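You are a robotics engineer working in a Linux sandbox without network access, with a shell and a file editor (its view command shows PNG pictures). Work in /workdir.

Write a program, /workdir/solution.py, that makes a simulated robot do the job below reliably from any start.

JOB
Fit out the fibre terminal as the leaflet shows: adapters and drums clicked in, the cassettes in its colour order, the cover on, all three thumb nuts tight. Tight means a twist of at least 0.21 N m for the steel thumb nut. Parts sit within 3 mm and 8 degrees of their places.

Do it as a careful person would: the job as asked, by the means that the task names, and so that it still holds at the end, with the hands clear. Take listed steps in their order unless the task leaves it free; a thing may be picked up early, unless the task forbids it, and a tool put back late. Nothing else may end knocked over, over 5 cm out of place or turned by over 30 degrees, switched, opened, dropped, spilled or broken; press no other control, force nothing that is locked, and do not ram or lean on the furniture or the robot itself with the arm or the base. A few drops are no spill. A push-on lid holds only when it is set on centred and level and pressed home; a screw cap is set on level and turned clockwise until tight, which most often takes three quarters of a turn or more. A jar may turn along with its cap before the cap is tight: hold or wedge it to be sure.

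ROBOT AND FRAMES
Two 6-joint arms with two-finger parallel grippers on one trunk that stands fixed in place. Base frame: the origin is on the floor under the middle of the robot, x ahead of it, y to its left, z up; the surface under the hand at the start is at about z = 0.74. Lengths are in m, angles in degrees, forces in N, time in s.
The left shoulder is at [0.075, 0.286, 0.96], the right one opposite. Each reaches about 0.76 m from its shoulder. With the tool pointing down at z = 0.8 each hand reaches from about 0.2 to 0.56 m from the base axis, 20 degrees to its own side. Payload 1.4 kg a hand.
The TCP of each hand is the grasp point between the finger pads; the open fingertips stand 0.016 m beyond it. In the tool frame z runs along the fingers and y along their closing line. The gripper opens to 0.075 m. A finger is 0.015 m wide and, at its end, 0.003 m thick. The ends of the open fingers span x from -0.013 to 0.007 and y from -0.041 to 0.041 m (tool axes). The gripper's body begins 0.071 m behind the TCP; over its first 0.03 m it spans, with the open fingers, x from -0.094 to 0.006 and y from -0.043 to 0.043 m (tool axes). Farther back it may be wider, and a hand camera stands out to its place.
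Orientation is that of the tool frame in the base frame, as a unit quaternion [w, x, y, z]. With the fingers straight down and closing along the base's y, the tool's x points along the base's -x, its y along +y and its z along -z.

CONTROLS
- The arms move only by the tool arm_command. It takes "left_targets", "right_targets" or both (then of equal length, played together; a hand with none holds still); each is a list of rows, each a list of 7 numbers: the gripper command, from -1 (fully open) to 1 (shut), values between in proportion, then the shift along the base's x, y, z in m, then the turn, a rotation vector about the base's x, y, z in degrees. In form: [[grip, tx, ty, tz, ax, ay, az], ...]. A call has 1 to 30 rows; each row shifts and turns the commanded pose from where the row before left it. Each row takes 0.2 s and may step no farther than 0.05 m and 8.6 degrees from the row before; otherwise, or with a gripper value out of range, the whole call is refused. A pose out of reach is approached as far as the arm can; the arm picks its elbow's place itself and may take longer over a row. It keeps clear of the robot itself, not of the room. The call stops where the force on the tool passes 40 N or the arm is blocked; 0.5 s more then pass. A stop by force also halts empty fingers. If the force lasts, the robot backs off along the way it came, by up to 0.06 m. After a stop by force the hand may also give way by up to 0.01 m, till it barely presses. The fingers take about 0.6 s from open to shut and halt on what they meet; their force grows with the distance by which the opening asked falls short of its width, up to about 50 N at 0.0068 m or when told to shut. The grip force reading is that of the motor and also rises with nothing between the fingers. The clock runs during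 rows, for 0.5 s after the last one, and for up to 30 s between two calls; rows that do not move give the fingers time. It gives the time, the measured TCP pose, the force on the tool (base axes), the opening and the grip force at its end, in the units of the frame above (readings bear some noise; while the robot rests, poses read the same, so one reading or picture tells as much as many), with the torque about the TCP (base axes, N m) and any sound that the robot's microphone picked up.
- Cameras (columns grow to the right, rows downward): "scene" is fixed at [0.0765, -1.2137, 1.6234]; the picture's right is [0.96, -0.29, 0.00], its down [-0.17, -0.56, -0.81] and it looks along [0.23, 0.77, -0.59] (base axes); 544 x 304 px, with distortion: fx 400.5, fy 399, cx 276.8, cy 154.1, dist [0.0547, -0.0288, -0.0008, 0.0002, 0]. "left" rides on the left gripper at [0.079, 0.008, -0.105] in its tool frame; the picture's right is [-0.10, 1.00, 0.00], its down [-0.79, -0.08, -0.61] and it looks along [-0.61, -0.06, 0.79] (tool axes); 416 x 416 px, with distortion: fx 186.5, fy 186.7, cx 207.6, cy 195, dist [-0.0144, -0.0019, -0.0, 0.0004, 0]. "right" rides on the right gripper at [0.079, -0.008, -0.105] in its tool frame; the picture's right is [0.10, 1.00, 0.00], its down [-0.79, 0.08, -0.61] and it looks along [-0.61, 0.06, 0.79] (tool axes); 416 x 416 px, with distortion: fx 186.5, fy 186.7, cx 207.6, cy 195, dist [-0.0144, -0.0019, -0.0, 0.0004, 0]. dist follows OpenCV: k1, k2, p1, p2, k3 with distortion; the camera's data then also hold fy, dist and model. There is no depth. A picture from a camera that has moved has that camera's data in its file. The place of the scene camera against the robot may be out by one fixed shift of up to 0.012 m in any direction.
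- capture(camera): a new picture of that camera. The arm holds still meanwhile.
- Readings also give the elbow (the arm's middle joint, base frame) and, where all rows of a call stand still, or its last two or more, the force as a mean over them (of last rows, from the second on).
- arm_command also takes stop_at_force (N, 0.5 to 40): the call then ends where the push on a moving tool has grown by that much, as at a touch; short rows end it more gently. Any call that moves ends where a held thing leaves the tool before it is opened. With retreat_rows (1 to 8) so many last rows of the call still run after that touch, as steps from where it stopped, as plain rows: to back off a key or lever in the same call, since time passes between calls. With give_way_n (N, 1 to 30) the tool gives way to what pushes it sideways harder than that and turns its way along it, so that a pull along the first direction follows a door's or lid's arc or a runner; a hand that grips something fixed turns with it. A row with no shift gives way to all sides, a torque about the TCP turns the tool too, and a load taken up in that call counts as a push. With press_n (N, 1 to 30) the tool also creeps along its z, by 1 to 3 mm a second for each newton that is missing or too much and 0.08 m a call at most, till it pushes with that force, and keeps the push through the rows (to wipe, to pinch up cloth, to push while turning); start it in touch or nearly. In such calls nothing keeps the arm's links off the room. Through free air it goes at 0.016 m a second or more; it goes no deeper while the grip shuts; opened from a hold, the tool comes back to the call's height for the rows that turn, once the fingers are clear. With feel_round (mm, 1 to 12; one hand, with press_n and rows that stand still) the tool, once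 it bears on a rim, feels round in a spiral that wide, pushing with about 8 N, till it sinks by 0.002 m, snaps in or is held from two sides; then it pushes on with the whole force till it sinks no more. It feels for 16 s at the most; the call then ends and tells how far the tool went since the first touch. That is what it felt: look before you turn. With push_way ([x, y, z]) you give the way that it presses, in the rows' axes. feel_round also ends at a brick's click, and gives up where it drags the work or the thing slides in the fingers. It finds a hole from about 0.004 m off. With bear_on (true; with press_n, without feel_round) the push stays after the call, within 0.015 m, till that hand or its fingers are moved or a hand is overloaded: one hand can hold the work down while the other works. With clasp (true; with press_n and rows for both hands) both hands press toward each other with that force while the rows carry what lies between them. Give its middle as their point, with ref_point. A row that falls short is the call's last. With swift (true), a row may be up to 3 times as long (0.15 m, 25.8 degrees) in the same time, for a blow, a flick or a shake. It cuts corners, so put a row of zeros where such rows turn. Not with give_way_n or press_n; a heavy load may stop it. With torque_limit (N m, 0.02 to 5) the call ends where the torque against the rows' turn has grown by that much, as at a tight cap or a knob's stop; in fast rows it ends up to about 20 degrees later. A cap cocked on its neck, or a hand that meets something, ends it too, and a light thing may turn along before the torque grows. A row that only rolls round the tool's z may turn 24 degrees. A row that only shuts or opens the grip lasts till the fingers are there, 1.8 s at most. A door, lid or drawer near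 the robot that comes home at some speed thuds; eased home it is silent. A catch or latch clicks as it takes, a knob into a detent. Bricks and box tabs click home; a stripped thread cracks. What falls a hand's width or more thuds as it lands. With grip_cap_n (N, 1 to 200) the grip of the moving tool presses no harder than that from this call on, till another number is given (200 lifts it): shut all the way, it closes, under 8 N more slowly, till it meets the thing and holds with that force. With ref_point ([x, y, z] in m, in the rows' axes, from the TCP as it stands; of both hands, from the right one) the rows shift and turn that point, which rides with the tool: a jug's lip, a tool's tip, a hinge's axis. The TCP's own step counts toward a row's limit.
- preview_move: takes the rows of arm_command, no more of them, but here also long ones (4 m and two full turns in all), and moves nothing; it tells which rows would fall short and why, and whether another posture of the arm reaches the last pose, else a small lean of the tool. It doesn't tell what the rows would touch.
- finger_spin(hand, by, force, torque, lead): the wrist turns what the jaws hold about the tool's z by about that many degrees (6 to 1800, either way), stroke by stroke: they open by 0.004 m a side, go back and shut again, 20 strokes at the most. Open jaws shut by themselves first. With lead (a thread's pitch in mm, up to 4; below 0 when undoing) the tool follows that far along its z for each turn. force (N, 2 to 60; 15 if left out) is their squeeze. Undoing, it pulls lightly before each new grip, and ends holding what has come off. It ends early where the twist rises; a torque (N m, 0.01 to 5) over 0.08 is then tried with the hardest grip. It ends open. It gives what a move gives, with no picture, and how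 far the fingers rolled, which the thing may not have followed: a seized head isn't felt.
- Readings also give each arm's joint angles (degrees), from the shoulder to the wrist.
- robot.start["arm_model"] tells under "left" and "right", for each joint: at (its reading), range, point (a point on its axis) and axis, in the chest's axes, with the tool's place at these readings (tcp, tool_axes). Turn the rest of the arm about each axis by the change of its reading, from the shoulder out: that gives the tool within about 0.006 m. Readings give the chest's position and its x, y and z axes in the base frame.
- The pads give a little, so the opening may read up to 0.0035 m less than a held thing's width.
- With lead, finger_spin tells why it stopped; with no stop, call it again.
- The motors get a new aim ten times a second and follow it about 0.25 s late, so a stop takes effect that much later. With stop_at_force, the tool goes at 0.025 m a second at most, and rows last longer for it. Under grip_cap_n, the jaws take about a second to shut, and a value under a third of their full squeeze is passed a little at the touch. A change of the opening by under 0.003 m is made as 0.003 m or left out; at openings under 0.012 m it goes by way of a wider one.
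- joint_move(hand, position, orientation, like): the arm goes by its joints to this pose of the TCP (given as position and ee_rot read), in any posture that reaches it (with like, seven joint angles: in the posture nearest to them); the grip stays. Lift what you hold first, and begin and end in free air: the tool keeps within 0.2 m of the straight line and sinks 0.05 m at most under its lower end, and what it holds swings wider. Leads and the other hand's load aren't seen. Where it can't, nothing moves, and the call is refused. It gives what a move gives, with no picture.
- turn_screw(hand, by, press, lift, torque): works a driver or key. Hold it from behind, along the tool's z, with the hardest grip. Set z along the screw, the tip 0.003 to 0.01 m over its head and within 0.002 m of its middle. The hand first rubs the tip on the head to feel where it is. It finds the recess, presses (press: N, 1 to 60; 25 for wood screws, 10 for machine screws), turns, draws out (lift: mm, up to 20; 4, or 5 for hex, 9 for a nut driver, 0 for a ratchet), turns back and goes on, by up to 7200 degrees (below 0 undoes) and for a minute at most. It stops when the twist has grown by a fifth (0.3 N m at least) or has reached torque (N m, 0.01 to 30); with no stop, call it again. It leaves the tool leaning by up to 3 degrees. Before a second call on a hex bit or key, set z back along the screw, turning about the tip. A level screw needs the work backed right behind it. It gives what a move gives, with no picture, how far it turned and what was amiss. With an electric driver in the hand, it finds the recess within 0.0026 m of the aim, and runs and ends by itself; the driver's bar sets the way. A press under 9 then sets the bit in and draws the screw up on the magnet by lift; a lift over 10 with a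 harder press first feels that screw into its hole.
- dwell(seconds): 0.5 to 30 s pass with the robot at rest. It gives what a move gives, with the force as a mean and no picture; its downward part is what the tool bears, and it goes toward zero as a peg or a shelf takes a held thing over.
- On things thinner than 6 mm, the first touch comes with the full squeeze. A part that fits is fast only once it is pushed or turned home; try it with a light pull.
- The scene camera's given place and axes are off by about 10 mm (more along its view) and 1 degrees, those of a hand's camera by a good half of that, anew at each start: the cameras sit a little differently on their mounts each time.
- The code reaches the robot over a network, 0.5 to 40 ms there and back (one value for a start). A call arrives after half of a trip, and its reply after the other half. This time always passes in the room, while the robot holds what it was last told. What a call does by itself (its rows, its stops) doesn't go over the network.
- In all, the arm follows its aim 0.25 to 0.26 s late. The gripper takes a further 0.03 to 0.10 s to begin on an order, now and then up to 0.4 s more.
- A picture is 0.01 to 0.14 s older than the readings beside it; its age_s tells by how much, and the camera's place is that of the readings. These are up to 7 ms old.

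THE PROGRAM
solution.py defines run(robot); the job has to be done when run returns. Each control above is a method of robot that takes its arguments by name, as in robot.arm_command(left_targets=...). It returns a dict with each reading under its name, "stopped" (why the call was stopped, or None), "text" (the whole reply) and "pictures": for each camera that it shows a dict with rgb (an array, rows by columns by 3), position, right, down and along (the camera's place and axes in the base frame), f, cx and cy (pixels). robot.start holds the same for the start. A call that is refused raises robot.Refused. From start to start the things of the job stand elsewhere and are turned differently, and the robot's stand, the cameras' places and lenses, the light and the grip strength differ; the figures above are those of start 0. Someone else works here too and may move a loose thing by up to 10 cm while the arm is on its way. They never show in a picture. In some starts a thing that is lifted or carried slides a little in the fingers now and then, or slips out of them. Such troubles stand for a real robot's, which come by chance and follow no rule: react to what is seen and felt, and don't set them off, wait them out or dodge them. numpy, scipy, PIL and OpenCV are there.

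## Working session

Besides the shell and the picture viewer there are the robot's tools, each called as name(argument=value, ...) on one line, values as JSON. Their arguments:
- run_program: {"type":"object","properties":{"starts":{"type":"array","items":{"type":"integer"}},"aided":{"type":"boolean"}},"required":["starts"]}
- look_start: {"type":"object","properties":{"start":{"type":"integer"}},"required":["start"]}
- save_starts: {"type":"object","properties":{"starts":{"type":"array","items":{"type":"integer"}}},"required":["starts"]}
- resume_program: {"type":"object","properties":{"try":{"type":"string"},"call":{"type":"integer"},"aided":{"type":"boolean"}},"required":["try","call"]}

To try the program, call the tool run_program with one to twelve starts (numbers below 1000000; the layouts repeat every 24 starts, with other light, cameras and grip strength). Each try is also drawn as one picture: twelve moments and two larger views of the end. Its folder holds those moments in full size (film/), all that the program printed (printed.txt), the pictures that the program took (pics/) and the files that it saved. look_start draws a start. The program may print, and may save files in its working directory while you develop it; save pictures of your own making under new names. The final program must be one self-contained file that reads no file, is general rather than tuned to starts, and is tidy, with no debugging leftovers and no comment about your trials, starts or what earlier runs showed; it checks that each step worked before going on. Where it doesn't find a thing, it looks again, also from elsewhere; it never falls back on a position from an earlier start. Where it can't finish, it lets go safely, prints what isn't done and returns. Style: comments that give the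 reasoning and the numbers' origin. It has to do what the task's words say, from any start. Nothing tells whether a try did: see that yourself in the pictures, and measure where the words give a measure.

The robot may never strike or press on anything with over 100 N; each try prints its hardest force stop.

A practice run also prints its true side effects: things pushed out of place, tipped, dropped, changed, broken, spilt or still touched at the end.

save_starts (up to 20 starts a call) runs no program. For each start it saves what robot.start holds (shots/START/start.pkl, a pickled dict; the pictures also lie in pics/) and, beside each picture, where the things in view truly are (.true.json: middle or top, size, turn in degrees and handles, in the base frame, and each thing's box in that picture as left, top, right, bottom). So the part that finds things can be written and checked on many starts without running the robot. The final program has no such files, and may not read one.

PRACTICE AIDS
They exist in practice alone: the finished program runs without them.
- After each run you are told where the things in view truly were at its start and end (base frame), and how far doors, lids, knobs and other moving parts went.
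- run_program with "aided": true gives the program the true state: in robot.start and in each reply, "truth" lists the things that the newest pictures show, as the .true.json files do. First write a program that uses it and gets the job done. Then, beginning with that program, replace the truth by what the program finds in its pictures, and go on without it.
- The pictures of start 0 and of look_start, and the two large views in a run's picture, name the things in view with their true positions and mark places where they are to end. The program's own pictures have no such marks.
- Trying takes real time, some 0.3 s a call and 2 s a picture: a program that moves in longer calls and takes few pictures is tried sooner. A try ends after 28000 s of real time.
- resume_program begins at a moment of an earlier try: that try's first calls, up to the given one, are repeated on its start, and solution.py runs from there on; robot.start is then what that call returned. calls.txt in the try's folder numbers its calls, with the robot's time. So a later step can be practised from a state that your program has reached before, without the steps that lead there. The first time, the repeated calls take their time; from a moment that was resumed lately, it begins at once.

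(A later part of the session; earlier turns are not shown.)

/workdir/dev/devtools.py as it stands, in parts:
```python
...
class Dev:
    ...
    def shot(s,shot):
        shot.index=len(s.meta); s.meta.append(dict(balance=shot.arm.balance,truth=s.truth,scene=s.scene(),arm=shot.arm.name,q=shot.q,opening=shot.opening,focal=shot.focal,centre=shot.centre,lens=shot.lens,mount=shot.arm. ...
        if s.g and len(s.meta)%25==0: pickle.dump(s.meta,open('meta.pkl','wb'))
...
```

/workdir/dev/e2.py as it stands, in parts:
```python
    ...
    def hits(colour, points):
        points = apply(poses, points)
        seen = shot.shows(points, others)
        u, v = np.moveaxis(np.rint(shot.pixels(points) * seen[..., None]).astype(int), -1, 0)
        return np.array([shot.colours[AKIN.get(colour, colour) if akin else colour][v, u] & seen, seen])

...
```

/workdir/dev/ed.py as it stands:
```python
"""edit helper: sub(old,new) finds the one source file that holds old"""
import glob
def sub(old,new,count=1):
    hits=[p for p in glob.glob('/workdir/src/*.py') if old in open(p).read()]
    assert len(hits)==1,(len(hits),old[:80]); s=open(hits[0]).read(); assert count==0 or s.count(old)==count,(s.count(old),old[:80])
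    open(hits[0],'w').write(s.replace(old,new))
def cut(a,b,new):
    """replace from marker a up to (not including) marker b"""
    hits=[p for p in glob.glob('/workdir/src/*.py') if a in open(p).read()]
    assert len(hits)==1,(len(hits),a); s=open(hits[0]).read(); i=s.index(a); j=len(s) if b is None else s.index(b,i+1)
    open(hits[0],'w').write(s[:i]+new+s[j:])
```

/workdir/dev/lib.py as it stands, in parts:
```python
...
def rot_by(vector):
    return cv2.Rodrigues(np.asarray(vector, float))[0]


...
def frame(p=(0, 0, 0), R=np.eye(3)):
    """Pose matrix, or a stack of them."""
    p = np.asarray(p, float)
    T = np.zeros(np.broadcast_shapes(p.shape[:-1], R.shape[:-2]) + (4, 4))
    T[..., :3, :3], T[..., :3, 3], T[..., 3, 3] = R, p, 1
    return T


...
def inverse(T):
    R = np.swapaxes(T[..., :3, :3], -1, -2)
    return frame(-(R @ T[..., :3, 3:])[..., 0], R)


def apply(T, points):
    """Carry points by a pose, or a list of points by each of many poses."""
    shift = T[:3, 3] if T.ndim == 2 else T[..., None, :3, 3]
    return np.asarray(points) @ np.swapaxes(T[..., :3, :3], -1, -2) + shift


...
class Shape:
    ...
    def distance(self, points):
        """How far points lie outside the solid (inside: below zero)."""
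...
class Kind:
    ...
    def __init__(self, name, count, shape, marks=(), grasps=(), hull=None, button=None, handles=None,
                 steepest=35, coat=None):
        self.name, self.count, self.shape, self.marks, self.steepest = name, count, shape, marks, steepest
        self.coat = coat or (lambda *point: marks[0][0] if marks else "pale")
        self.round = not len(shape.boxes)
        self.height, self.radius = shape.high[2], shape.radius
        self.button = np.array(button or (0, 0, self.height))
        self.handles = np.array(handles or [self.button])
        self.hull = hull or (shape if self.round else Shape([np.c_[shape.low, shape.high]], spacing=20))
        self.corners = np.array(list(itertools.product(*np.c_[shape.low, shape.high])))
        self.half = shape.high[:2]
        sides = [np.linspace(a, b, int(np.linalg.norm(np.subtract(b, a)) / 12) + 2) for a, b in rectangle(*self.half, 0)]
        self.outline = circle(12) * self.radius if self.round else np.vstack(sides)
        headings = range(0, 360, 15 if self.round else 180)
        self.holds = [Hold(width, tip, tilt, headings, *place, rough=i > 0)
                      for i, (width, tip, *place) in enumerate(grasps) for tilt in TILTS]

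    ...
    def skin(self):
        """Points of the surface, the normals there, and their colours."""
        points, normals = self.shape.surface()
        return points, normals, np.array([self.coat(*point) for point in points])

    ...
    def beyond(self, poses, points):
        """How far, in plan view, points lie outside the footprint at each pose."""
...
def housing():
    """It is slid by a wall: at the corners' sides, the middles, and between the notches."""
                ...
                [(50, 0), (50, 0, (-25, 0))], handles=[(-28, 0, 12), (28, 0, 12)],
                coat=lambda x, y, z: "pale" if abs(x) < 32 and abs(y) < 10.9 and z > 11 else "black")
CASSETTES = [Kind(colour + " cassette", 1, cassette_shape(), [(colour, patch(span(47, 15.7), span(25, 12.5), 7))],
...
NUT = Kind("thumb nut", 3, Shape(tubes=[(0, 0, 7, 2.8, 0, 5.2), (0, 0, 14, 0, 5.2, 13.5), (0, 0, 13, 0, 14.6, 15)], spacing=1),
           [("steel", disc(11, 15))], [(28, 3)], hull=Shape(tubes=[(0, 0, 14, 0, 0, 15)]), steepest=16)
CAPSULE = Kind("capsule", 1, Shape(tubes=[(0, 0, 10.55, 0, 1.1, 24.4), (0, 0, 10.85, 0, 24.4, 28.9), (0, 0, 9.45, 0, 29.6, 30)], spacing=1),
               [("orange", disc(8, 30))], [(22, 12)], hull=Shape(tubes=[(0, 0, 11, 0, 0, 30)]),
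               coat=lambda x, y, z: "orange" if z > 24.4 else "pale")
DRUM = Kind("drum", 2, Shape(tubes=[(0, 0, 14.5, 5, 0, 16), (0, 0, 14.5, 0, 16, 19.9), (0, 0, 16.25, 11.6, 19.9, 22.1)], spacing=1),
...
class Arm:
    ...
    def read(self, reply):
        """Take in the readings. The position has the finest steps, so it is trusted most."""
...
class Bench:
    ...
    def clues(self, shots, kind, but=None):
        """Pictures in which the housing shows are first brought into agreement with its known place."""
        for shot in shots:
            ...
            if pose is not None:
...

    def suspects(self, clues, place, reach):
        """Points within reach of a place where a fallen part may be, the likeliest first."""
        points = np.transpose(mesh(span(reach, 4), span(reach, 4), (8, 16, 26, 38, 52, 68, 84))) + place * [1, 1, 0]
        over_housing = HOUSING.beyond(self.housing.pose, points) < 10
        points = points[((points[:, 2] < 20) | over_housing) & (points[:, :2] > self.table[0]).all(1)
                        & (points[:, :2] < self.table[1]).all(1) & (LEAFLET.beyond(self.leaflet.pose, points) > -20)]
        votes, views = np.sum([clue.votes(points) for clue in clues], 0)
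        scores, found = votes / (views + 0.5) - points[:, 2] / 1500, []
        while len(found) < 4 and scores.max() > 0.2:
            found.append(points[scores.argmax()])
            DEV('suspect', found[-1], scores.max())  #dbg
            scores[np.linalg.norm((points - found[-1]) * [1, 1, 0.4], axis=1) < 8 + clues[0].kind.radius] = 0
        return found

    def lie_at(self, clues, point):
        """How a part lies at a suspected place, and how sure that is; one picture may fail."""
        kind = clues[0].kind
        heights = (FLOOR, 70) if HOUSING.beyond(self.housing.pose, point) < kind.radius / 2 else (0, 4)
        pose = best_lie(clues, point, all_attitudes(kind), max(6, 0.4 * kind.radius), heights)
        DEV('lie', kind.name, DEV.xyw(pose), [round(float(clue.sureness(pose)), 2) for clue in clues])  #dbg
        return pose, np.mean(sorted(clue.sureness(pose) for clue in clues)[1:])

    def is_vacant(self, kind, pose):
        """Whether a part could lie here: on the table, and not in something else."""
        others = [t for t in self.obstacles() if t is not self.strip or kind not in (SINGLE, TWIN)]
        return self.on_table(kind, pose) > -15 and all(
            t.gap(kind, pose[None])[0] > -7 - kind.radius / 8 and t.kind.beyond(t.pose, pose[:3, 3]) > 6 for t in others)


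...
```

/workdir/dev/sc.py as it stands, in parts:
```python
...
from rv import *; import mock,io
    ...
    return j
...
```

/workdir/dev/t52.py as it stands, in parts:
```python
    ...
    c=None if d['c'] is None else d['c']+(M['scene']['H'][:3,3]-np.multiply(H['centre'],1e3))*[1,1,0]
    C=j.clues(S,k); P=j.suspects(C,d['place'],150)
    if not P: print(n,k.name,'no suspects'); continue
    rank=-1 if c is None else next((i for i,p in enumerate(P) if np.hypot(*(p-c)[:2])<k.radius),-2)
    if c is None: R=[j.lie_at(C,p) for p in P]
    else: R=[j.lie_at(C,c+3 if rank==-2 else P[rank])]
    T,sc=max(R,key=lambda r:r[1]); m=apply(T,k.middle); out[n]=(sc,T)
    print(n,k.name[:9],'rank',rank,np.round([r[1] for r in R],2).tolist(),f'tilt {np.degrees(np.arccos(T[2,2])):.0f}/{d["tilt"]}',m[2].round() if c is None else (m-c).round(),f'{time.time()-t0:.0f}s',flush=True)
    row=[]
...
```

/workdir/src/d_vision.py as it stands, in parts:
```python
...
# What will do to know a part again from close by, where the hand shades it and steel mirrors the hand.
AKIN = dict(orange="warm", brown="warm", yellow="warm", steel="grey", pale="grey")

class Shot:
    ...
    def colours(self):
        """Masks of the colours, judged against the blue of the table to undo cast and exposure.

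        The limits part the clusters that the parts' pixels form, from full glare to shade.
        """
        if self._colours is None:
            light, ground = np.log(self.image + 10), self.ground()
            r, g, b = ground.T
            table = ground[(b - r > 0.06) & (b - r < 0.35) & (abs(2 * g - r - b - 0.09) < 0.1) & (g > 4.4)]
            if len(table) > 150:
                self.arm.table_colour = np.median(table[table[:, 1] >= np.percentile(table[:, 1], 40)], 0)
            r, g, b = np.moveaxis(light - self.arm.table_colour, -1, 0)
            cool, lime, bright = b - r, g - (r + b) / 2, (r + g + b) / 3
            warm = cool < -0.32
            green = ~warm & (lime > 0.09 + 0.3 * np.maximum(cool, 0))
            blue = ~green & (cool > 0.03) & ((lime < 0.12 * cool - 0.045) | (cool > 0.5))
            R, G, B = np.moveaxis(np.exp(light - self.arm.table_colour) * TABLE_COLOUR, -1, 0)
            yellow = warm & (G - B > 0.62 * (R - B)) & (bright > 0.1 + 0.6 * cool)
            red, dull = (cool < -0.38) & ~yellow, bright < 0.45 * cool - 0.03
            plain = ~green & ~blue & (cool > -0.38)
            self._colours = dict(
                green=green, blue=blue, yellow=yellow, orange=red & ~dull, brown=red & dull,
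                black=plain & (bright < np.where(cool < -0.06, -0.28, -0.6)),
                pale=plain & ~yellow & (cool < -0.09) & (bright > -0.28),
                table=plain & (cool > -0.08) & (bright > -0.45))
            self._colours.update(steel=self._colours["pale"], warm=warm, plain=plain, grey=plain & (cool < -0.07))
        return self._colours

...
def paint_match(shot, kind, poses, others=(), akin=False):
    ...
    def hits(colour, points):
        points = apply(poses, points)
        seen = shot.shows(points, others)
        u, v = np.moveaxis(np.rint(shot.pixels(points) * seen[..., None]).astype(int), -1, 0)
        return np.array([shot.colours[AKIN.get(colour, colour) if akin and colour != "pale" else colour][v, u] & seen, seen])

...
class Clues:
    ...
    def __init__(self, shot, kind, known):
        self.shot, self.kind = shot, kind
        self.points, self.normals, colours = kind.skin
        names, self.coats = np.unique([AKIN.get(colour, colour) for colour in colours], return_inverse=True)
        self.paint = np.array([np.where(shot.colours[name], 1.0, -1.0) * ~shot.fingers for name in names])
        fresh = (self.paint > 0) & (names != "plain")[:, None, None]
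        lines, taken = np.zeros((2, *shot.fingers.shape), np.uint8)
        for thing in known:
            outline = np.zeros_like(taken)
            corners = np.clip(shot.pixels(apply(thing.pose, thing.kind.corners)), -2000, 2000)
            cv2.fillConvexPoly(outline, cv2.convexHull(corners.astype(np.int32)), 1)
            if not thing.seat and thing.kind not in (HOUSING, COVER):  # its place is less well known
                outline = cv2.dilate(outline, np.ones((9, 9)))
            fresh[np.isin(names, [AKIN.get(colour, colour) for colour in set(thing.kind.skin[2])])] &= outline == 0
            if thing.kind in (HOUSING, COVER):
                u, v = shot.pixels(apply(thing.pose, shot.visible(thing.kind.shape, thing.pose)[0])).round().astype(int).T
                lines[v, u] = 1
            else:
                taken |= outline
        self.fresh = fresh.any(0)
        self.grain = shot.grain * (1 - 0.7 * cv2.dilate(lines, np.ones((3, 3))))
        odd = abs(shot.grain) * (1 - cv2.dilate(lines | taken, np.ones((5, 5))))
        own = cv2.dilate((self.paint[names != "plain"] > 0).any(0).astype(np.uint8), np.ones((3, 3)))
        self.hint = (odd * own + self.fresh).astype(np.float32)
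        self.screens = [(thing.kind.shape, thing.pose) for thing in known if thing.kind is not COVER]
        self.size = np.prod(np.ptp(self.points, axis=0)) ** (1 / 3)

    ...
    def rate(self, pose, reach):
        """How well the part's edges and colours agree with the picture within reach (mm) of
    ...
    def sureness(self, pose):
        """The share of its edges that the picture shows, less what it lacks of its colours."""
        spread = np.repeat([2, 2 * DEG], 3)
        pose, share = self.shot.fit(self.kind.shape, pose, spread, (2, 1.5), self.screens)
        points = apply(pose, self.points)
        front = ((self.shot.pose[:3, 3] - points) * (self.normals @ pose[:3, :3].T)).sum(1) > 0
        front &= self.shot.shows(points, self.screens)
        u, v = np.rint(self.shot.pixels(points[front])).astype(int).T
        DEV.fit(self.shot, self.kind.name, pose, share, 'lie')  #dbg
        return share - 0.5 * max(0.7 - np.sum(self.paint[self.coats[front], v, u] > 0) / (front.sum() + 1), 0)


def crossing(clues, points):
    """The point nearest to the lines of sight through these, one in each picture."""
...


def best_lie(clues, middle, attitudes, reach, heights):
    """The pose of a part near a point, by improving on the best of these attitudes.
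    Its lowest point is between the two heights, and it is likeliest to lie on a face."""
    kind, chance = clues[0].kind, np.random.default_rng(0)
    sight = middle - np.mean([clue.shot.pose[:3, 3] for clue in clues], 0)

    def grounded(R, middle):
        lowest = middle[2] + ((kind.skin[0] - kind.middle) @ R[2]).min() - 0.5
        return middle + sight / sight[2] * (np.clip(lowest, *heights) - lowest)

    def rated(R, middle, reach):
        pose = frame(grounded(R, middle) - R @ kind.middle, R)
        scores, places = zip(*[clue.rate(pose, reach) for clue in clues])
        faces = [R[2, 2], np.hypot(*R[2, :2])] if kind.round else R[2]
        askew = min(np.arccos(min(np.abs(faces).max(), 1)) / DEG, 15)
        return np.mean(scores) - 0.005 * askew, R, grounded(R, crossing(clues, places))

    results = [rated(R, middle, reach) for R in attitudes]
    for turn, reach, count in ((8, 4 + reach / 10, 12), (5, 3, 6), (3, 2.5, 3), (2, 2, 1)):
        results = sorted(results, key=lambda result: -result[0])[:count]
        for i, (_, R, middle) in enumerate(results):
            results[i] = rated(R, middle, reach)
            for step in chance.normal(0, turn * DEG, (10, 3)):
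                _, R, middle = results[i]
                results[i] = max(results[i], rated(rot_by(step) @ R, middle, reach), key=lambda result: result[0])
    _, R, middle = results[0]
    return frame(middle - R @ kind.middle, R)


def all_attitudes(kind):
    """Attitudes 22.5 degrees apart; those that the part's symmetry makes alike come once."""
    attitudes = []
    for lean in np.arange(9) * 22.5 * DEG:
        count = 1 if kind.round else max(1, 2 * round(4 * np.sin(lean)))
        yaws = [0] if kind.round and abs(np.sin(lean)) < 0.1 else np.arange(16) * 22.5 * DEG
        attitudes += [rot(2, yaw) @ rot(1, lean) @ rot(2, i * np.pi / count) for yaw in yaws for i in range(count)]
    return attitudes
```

View /workdir/v/a.png

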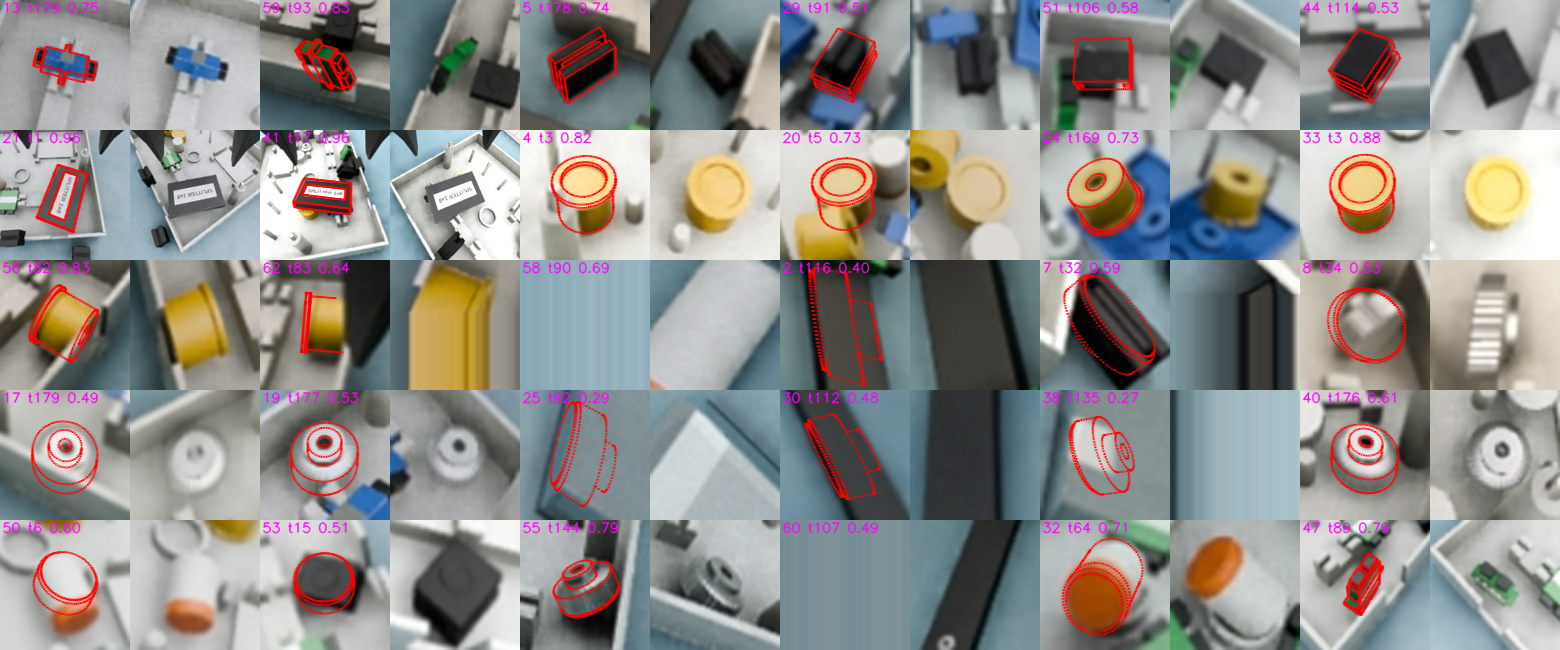

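```bash
cd /workdir/dev; export OMP_NUM_THREADS=1; cat > /tmp/e.py <<'E'
from ed import *
sub('''steel="grey", pale="grey")''','''steel="grey")''')
sub('''if akin and colour != "pale" else colour]''','''if akin else colour]''')
sub('''self._colours.update(steel=self._colours["pale"], warm=warm, plain=plain, grey=plain & (cool < -0.07))''',
'''self._colours.update(steel=self._colours["pale"], warm=warm, plain=plain, grey=plain & (cool < -0.07),
                                 light=plain & (cool < -0.07) & (bright > -0.6))''')
sub('''marks[0][0] if marks else "pale")''','''marks[0][0] if marks else "light")''')
sub('''coat=lambda x, y, z: "pale" if abs(x) < 32''','''coat=lambda x, y, z: "light" if abs(x) < 32''')
sub('''"orange" if z > 24.4 else "pale")''','''"orange" if z > 24.4 else "light")''')
sub('''(0, 0, 14, 0, 0, 15)]), steepest=16)''','''(0, 0, 14, 0, 0, 15)]), steepest=16,
           coat=lambda *point: "light")''')
cut('''def best_lie(clues''','''def all_attitudes''','''def best_lie(clues, points, attitudes, reach, aboard):
    """The pose of a part near one of these points, by improving on the best of these attitudes.

    On the table it lies on a face; in the housing (where aboard says so) it may lean on things.
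    """
    kind, chance = clues[0].kind, np.random.default_rng(0)
    eye = np.mean([clue.shot.pose[:3, 3] for clue in clues], 0)

    def grounded(R, middle):
        lowest = middle[2] + ((kind.skin[0] - kind.middle) @ R[2]).min() - 0.5
        rise = np.clip(lowest, *((FLOOR, 70) if aboard(middle) else (0, 4))) - lowest
        return middle + (eye - middle) * rise / (eye - middle)[2]

    def rated(R, middle, reach):
        pose = frame(grounded(R, middle) - R @ kind.middle, R)
        scores, places = zip(*[clue.rate(pose, reach) for clue in clues])
        faces = [R[2, 2], np.hypot(*R[2, :2])] if kind.round else R[2]
        askew = min(np.arccos(min(np.abs(faces).max(), 1)) / DEG, 15) * (0.002 if aboard(middle) else 0.008)
        return np.mean(scores) - askew, R, grounded(R, crossing(clues, places))

    results = [rated(R, point, reach) for point in points for R in attitudes]
    for turn, reach, count in ((0, 3, 60), (8, 3 + reach / 10, 12), (5, 2.5, 6), (3, 2, 3), (2, 2, 1)):
        results = sorted(results, key=lambda result: -result[0])[:count]
        for i, (_, R, middle) in enumerate(results):
            results[i] = rated(R, middle, reach)
            for step in chance.normal(0, turn * DEG, (10 * bool(turn), 3)):
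                _, R, middle = results[i]
                results[i] = max(results[i], rated(rot_by(step) @ R, middle, reach), key=lambda result: result[0])
    _, R, middle = results[0]
    DEV('rate', results[0][0])  #dbg
    return frame(middle - R @ kind.middle, R)


''')
cut('''    def lie_at(self''','''    def is_vacant''','''    def over_housing(self, points):
        return HOUSING.beyond(self.housing.pose, points) < 8

    def lie_at(self, clues, points):
        """How a part lies at the best of these places, and how sure that is; one picture may fail."""
        kind = clues[0].kind
        pose = best_lie(clues, points, all_attitudes(kind), max(6, 0.4 * kind.radius), self.over_housing)
        DEV('lie', kind.name, DEV.xyw(pose), [round(float(clue.sureness(pose)), 2) for clue in clues])  #dbg
        return pose, np.mean(sorted(clue.sureness(pose) for clue in clues)[1:])

''')
sub('''        over_housing = HOUSING.beyond(self.housing.pose, points) < 10
        points = points[((points[:, 2] < 20) | over_housing) & (points[:, :2] > self.table[0]).all(1)
                        & (points[:, :2] < self.table[1]).all(1) & (LEAFLET.beyond(self.leaflet.pose, points) > -20)]
        votes, views = np.sum([clue.votes(points) for clue in clues], 0)
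        scores, found = votes / (views + 0.5) - points[:, 2] / 1500, []
        while len(found) < 4 and scores.max() > 0.2:''','''        points = points[((points[:, 2] < 20) | self.over_housing(points)) & (points[:, :2] > self.table[0]).all(1)
                        & (points[:, :2] < self.table[1]).all(1) & (LEAFLET.beyond(self.leaflet.pose, points) > -20)]
        votes, views = np.sum([clue.votes(points) for clue in clues], 0)
        scores, found = votes / (views + 1) - points[:, 2] / 1500, []
        while len(found) < count and scores.max() > 0.1:''')
sub('''def suspects(self, clues, place, reach):''','''def suspects(self, clues, place, reach, count):''')
sub('''        odd = abs(shot.grain) * (1 - cv2.dilate(lines | taken, np.ones((5, 5))))''','''        odd = abs(shot.grain) * (1 - cv2.dilate(lines | taken | shot.fingers, np.ones((5, 5))))''')
sub('''        """The share of its edges that the picture shows, less what it lacks of its colours."""''',
'''        """The share of its edges that the picture shows, less what it lacks of its colours, and
        more where they are not those of a known thing."""''')
sub('''        return share - 0.5 * max(0.7 - np.sum(self.paint[self.coats[front], v, u] > 0) / (front.sum() + 1), 0)''',
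'''        painted, fresh = np.sum([self.paint[self.coats[front], v, u] > 0, self.fresh[v, u]], 1) / (front.sum() + 1)
        return share - 0.5 * max(0.7 - painted, 0) + 0.15 * fresh''')
E
PYTHONPATH=. python /tmp/e.py; ../build; python - <<'E'
s=open('t52.py').read()
s=s.replace("P=j.suspects(C,d['place'],150)","P=j.suspects(C,d['place'],150,14 if k.round else 3)")
s=s.replace("R=[j.lie_at(C,p) for p in P]","R=[j.lie_at(C,P)]").replace("j.lie_at(C,c+3 if rank==-2 else P[rank])","j.lie_at(C,P)")
s=s.replace("f'{time.time()-t0:.0f}s'","DEV.f.getvalue().split('rate')[-1][:5],f'{time.time()-t0:.0f}s'")
open('t52.py','w').write(s)
E
./h2 "13 29 51 44 18 32 39 49 58 10 62" "2 7 8 17 19 25 30 38 40 50 53 55 60"
```

```text
13 blue adap rank 0 [1.02] tilt 36/31 [-1. -0.  1.]  0.67 23s
29 grommet rank 0 [0.63] tilt 91/90 [ 6.  6. -0.]  0.85 22s
51 grommet rank 0 [0.73] tilt 92/90 [   3. -110.    3.]  0.96 24s
44 grommet rank 0 [0.66] tilt 116/66 [-1. -1.  1.]  1.22 23s
18 capsule rank 7 [0.95] tilt 177/180 [-1. -1.  0.]  1.45 13s
32 capsule rank 5 [0.86] tilt 62/58 [-1.  0. -1.]  0.96 15s
39 capsule rank 8 [0.91] tilt 179/180 [ 2. -0. -1.]  1.41 14s
49 capsule rank 10 [0.83] tilt 88/90 [ 1. -1. -1.]  1.28 13s
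58 capsule rank 3 [0.55] tilt 174/90 [65. 98. 11.]  0.72 13s
10 capsule rank 5 [0.85] tilt 8/0 [ 0.  1. -0.]  1.1
 13s
62 drum rank -1 [0.78] tilt 85/None 20.0  1.01 17s
2 thumb nut rank -1 [0.77] tilt 9/None 76.0  1.22 16s
7 thumb nut rank -1 [0.45] tilt 124/None 28.0  0.91 14s
8 thumb nut rank -1 [0.51] tilt 51/None 25.0  0.99 14s
17 thumb nut rank -1 [0.51] tilt 175/None 12.0  1.11 14s
19 thumb nut rank -1 [0.52] tilt 174/None 13.0  1.28 16s
25 thumb nut rank -1 [0.48] tilt 132/None 18.0  0.9
 16s
30 thumb nut rank -1 [0.5] tilt 51/None 15.0  1.07 15s
38 thumb nut rank -1 [0.54] tilt 175/None 12.0  1.36 13s
40 thumb nut rank -1 [0.65] tilt 177/None 12.0  1.41 13s
50 thumb nut rank -1 [0.53] tilt 51/None 16.0  1.05 12s
53 thumb nut rank -1 [0.35] tilt 174/None 12.0  0.92 15s
55 thumb nut rank -1 [0.79] tilt 140/None 17.0  1.04 15s
60 thumb nut rank -1 [0.47] tilt 46/None 15.0  0.95 14s
```

View /workdir/v/a.png

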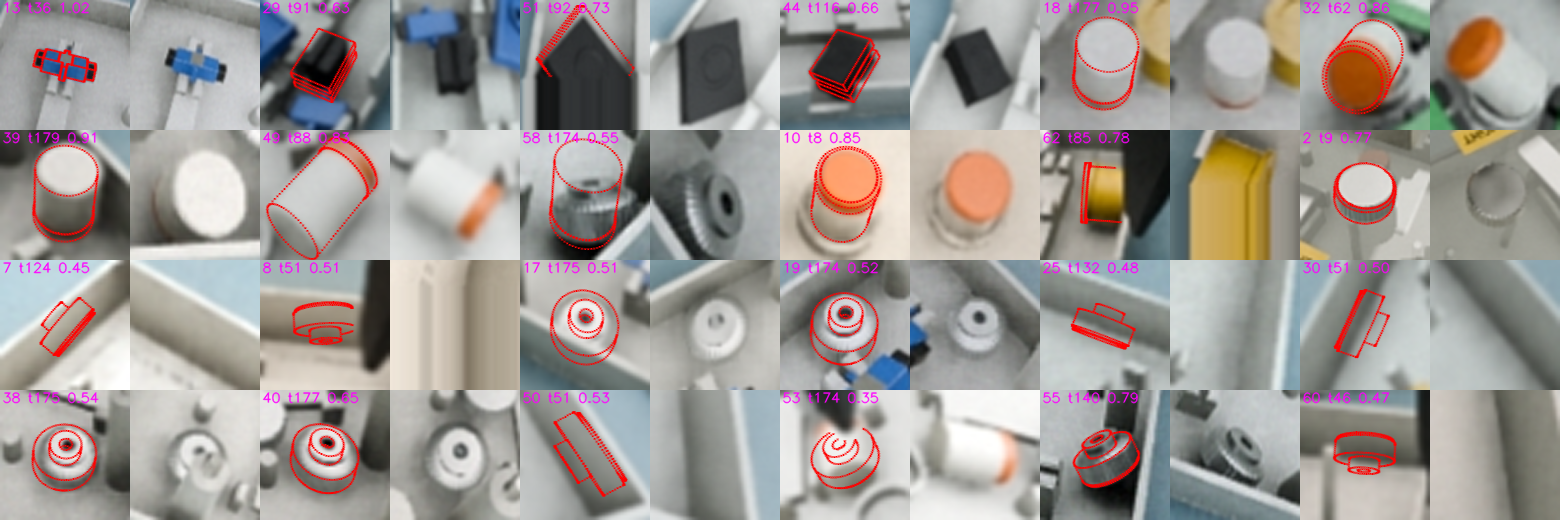

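```bash
cd /workdir/dev; export OMP_NUM_THREADS=1; cat > /tmp/e.py <<'E'
from ed import *
sub('''(1 - 0.7 * cv2.dilate(lines, np.ones((3, 3))))''','''(1 - cv2.dilate(lines, np.ones((3, 3))))''')
sub('''def best_lie(clues, points, attitudes, reach, aboard):''','''def best_lie(clues, points, attitudes, reach, housing):''')
sub('''in the housing (where aboard says so) it may lean on things.''','''in the housing it may lean on things, but not be in them.''')
sub('''    def grounded(R, middle):
''','''    def aboard(middle):
        return HOUSING.beyond(housing, middle) < 8

    def grounded(R, middle):
''')
sub('''        return np.mean(scores) - askew, R, grounded(R, crossing(clues, places))
''','''        middle = grounded(R, crossing(clues, places))
        skin = apply(inverse(housing) @ frame(middle, R), kind.skin[0][::13] - kind.middle)
        return np.mean(scores) - askew - 0.3 * np.mean(np.clip(-3 * HOUSING.hull.distance(skin), 0, 4)), R, middle
''')
sub('''max(6, 0.4 * kind.radius), self.over_housing)''','''max(6, 0.4 * kind.radius), self.housing.pose)''')
E
PYTHONPATH=. python /tmp/e.py; ../build; ./h2 "2 7 8 17 19 25 29" "30 38 50 53 55 60 35 14 11"
```

```text
2 thumb nut rank -1 [0.77] tilt 9/None 76.0  1.17 18s
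7 thumb nut rank -1 [0.69] tilt 50/None 23.0  0.98 16s
8 thumb nut rank -1 [0.51] tilt 46/None 30.0  0.93 15s
17 thumb nut rank -1 [0.5] tilt 178/None 13.0  1.08 16s
19 thumb nut rank -1 [0.52] tilt 175/None 12.0  1.25 14s
25 thumb nut rank -1 [0.68] tilt 134/None 21.0  0.91 15s
29 grommet rank 0 [0.55] tilt 96/90 [ 6.  7. -1.]  0.81 25s
30 thumb nut rank -1 [0.4] tilt 126/None 18.0  1.08 17s
38 thumb nut rank -1 [0.59] tilt 173/None 12.0  1.34 17s
50 thumb nut rank -1 [0.52] tilt 50/None 22.0  0.97 15s
53 thumb nut rank -1 [0.3] tilt 171/None 13.0  0.89 14s
55 thumb nut rank -1 [0.78] tilt 143/None 18.0  1.0
 17s
60 thumb nut rank -1 [0.48] tilt 47/None 28.0  0.97 15s
35 grommet rank 0 [0.97] tilt 24/26 [-1. -3. -0.]  0.83 25s
14 drum rank 0 [0.99] tilt 4/0 [-1.  1. -1.]  1.47 17s
11 green ada rank 0 [1.07] tilt 5/0 [-0.  0. -2.]  0.99 25s
```

View /workdir/v/a.png

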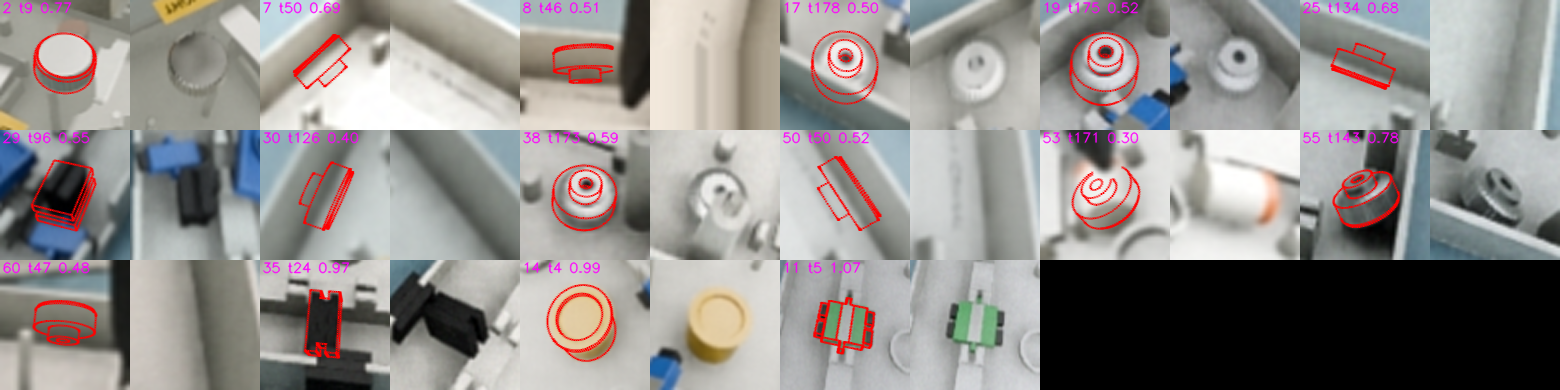

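```bash
cd /workdir/dev; export OMP_NUM_THREADS=1; cat > /tmp/e.py <<'E'
from ed import *
sub('''        self.grain = shot.grain * (1 - cv2.dilate(lines, np.ones((3, 3))))
        odd = abs(shot.grain) * (1''','''        # The shade along a wall is a broad slope, which taking off the neighbourhood's mean does away with.
        grain = shot.grain - cv2.GaussianBlur(shot.grain.real, (0, 0), 3) - 1j * cv2.GaussianBlur(shot.grain.imag, (0, 0), 3)
        self.grain = 1.3 * grain * (1 - cv2.dilate(lines, np.ones((3, 3))))
        odd = 1.5 * abs(grain) ** 2 * (1''')
E
PYTHONPATH=. python /tmp/e.py; ../build; ./h2 "2 7 8 17 19 25 29 13 49" "30 38 50 53 55 60 35 51 32"
```

```text
2 thumb nut rank -1 [0.79] tilt 4/None 77.0  0.85 14s
7 thumb nut rank -1 [0.38] tilt 88/None 20.0  0.52 15s
8 thumb nut rank -1 [0.69] tilt 91/None 17.0  0.92 16s
17 thumb nut rank -1 [0.59] tilt 168/None 13.0  0.82 16s
19 thumb nut rank -1 [0.54] tilt 175/None 12.0  0.81 18s
25 thumb nut rank -1 [0.24] tilt 89/None 18.0  0.36 17s
29 grommet rank 0 [0.61] tilt 92/90 [ 6.  6. -1.]  0.6
 25s
13 blue adap rank 0 [1.01] tilt 37/31 [-1. -0.  2.]  0.6
 24s
49 capsule rank -2 [0.86] tilt 86/90 [-0. -1. -0.]  0.87 19s
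30 thumb nut rank -1 [0.63] tilt 92/None 39.0  0.73 14s
38 thumb nut rank -1 [0.52] tilt 174/None 12.0  0.93 15s
50 thumb nut rank -1 [0.66] tilt 86/None 17.0  0.81 16s
53 thumb nut rank -1 [0.47] tilt 96/None 17.0  0.67 15s
55 thumb nut rank -1 [0.79] tilt 142/None 18.0  0.8
 18s
60 thumb nut rank -1 [0.64] tilt 133/None 20.0  0.67 16s
35 grommet rank 0 [0.99] tilt 23/26 [-0. -2. -1.]  0.67 25s
51 grommet rank 0 [0.77] tilt 71/90 [   3. -112.    5.]  0.59 26s
32 capsule rank 4 [0.85] tilt 58/58 [-2.  1. -1.]  0.54 18s
```

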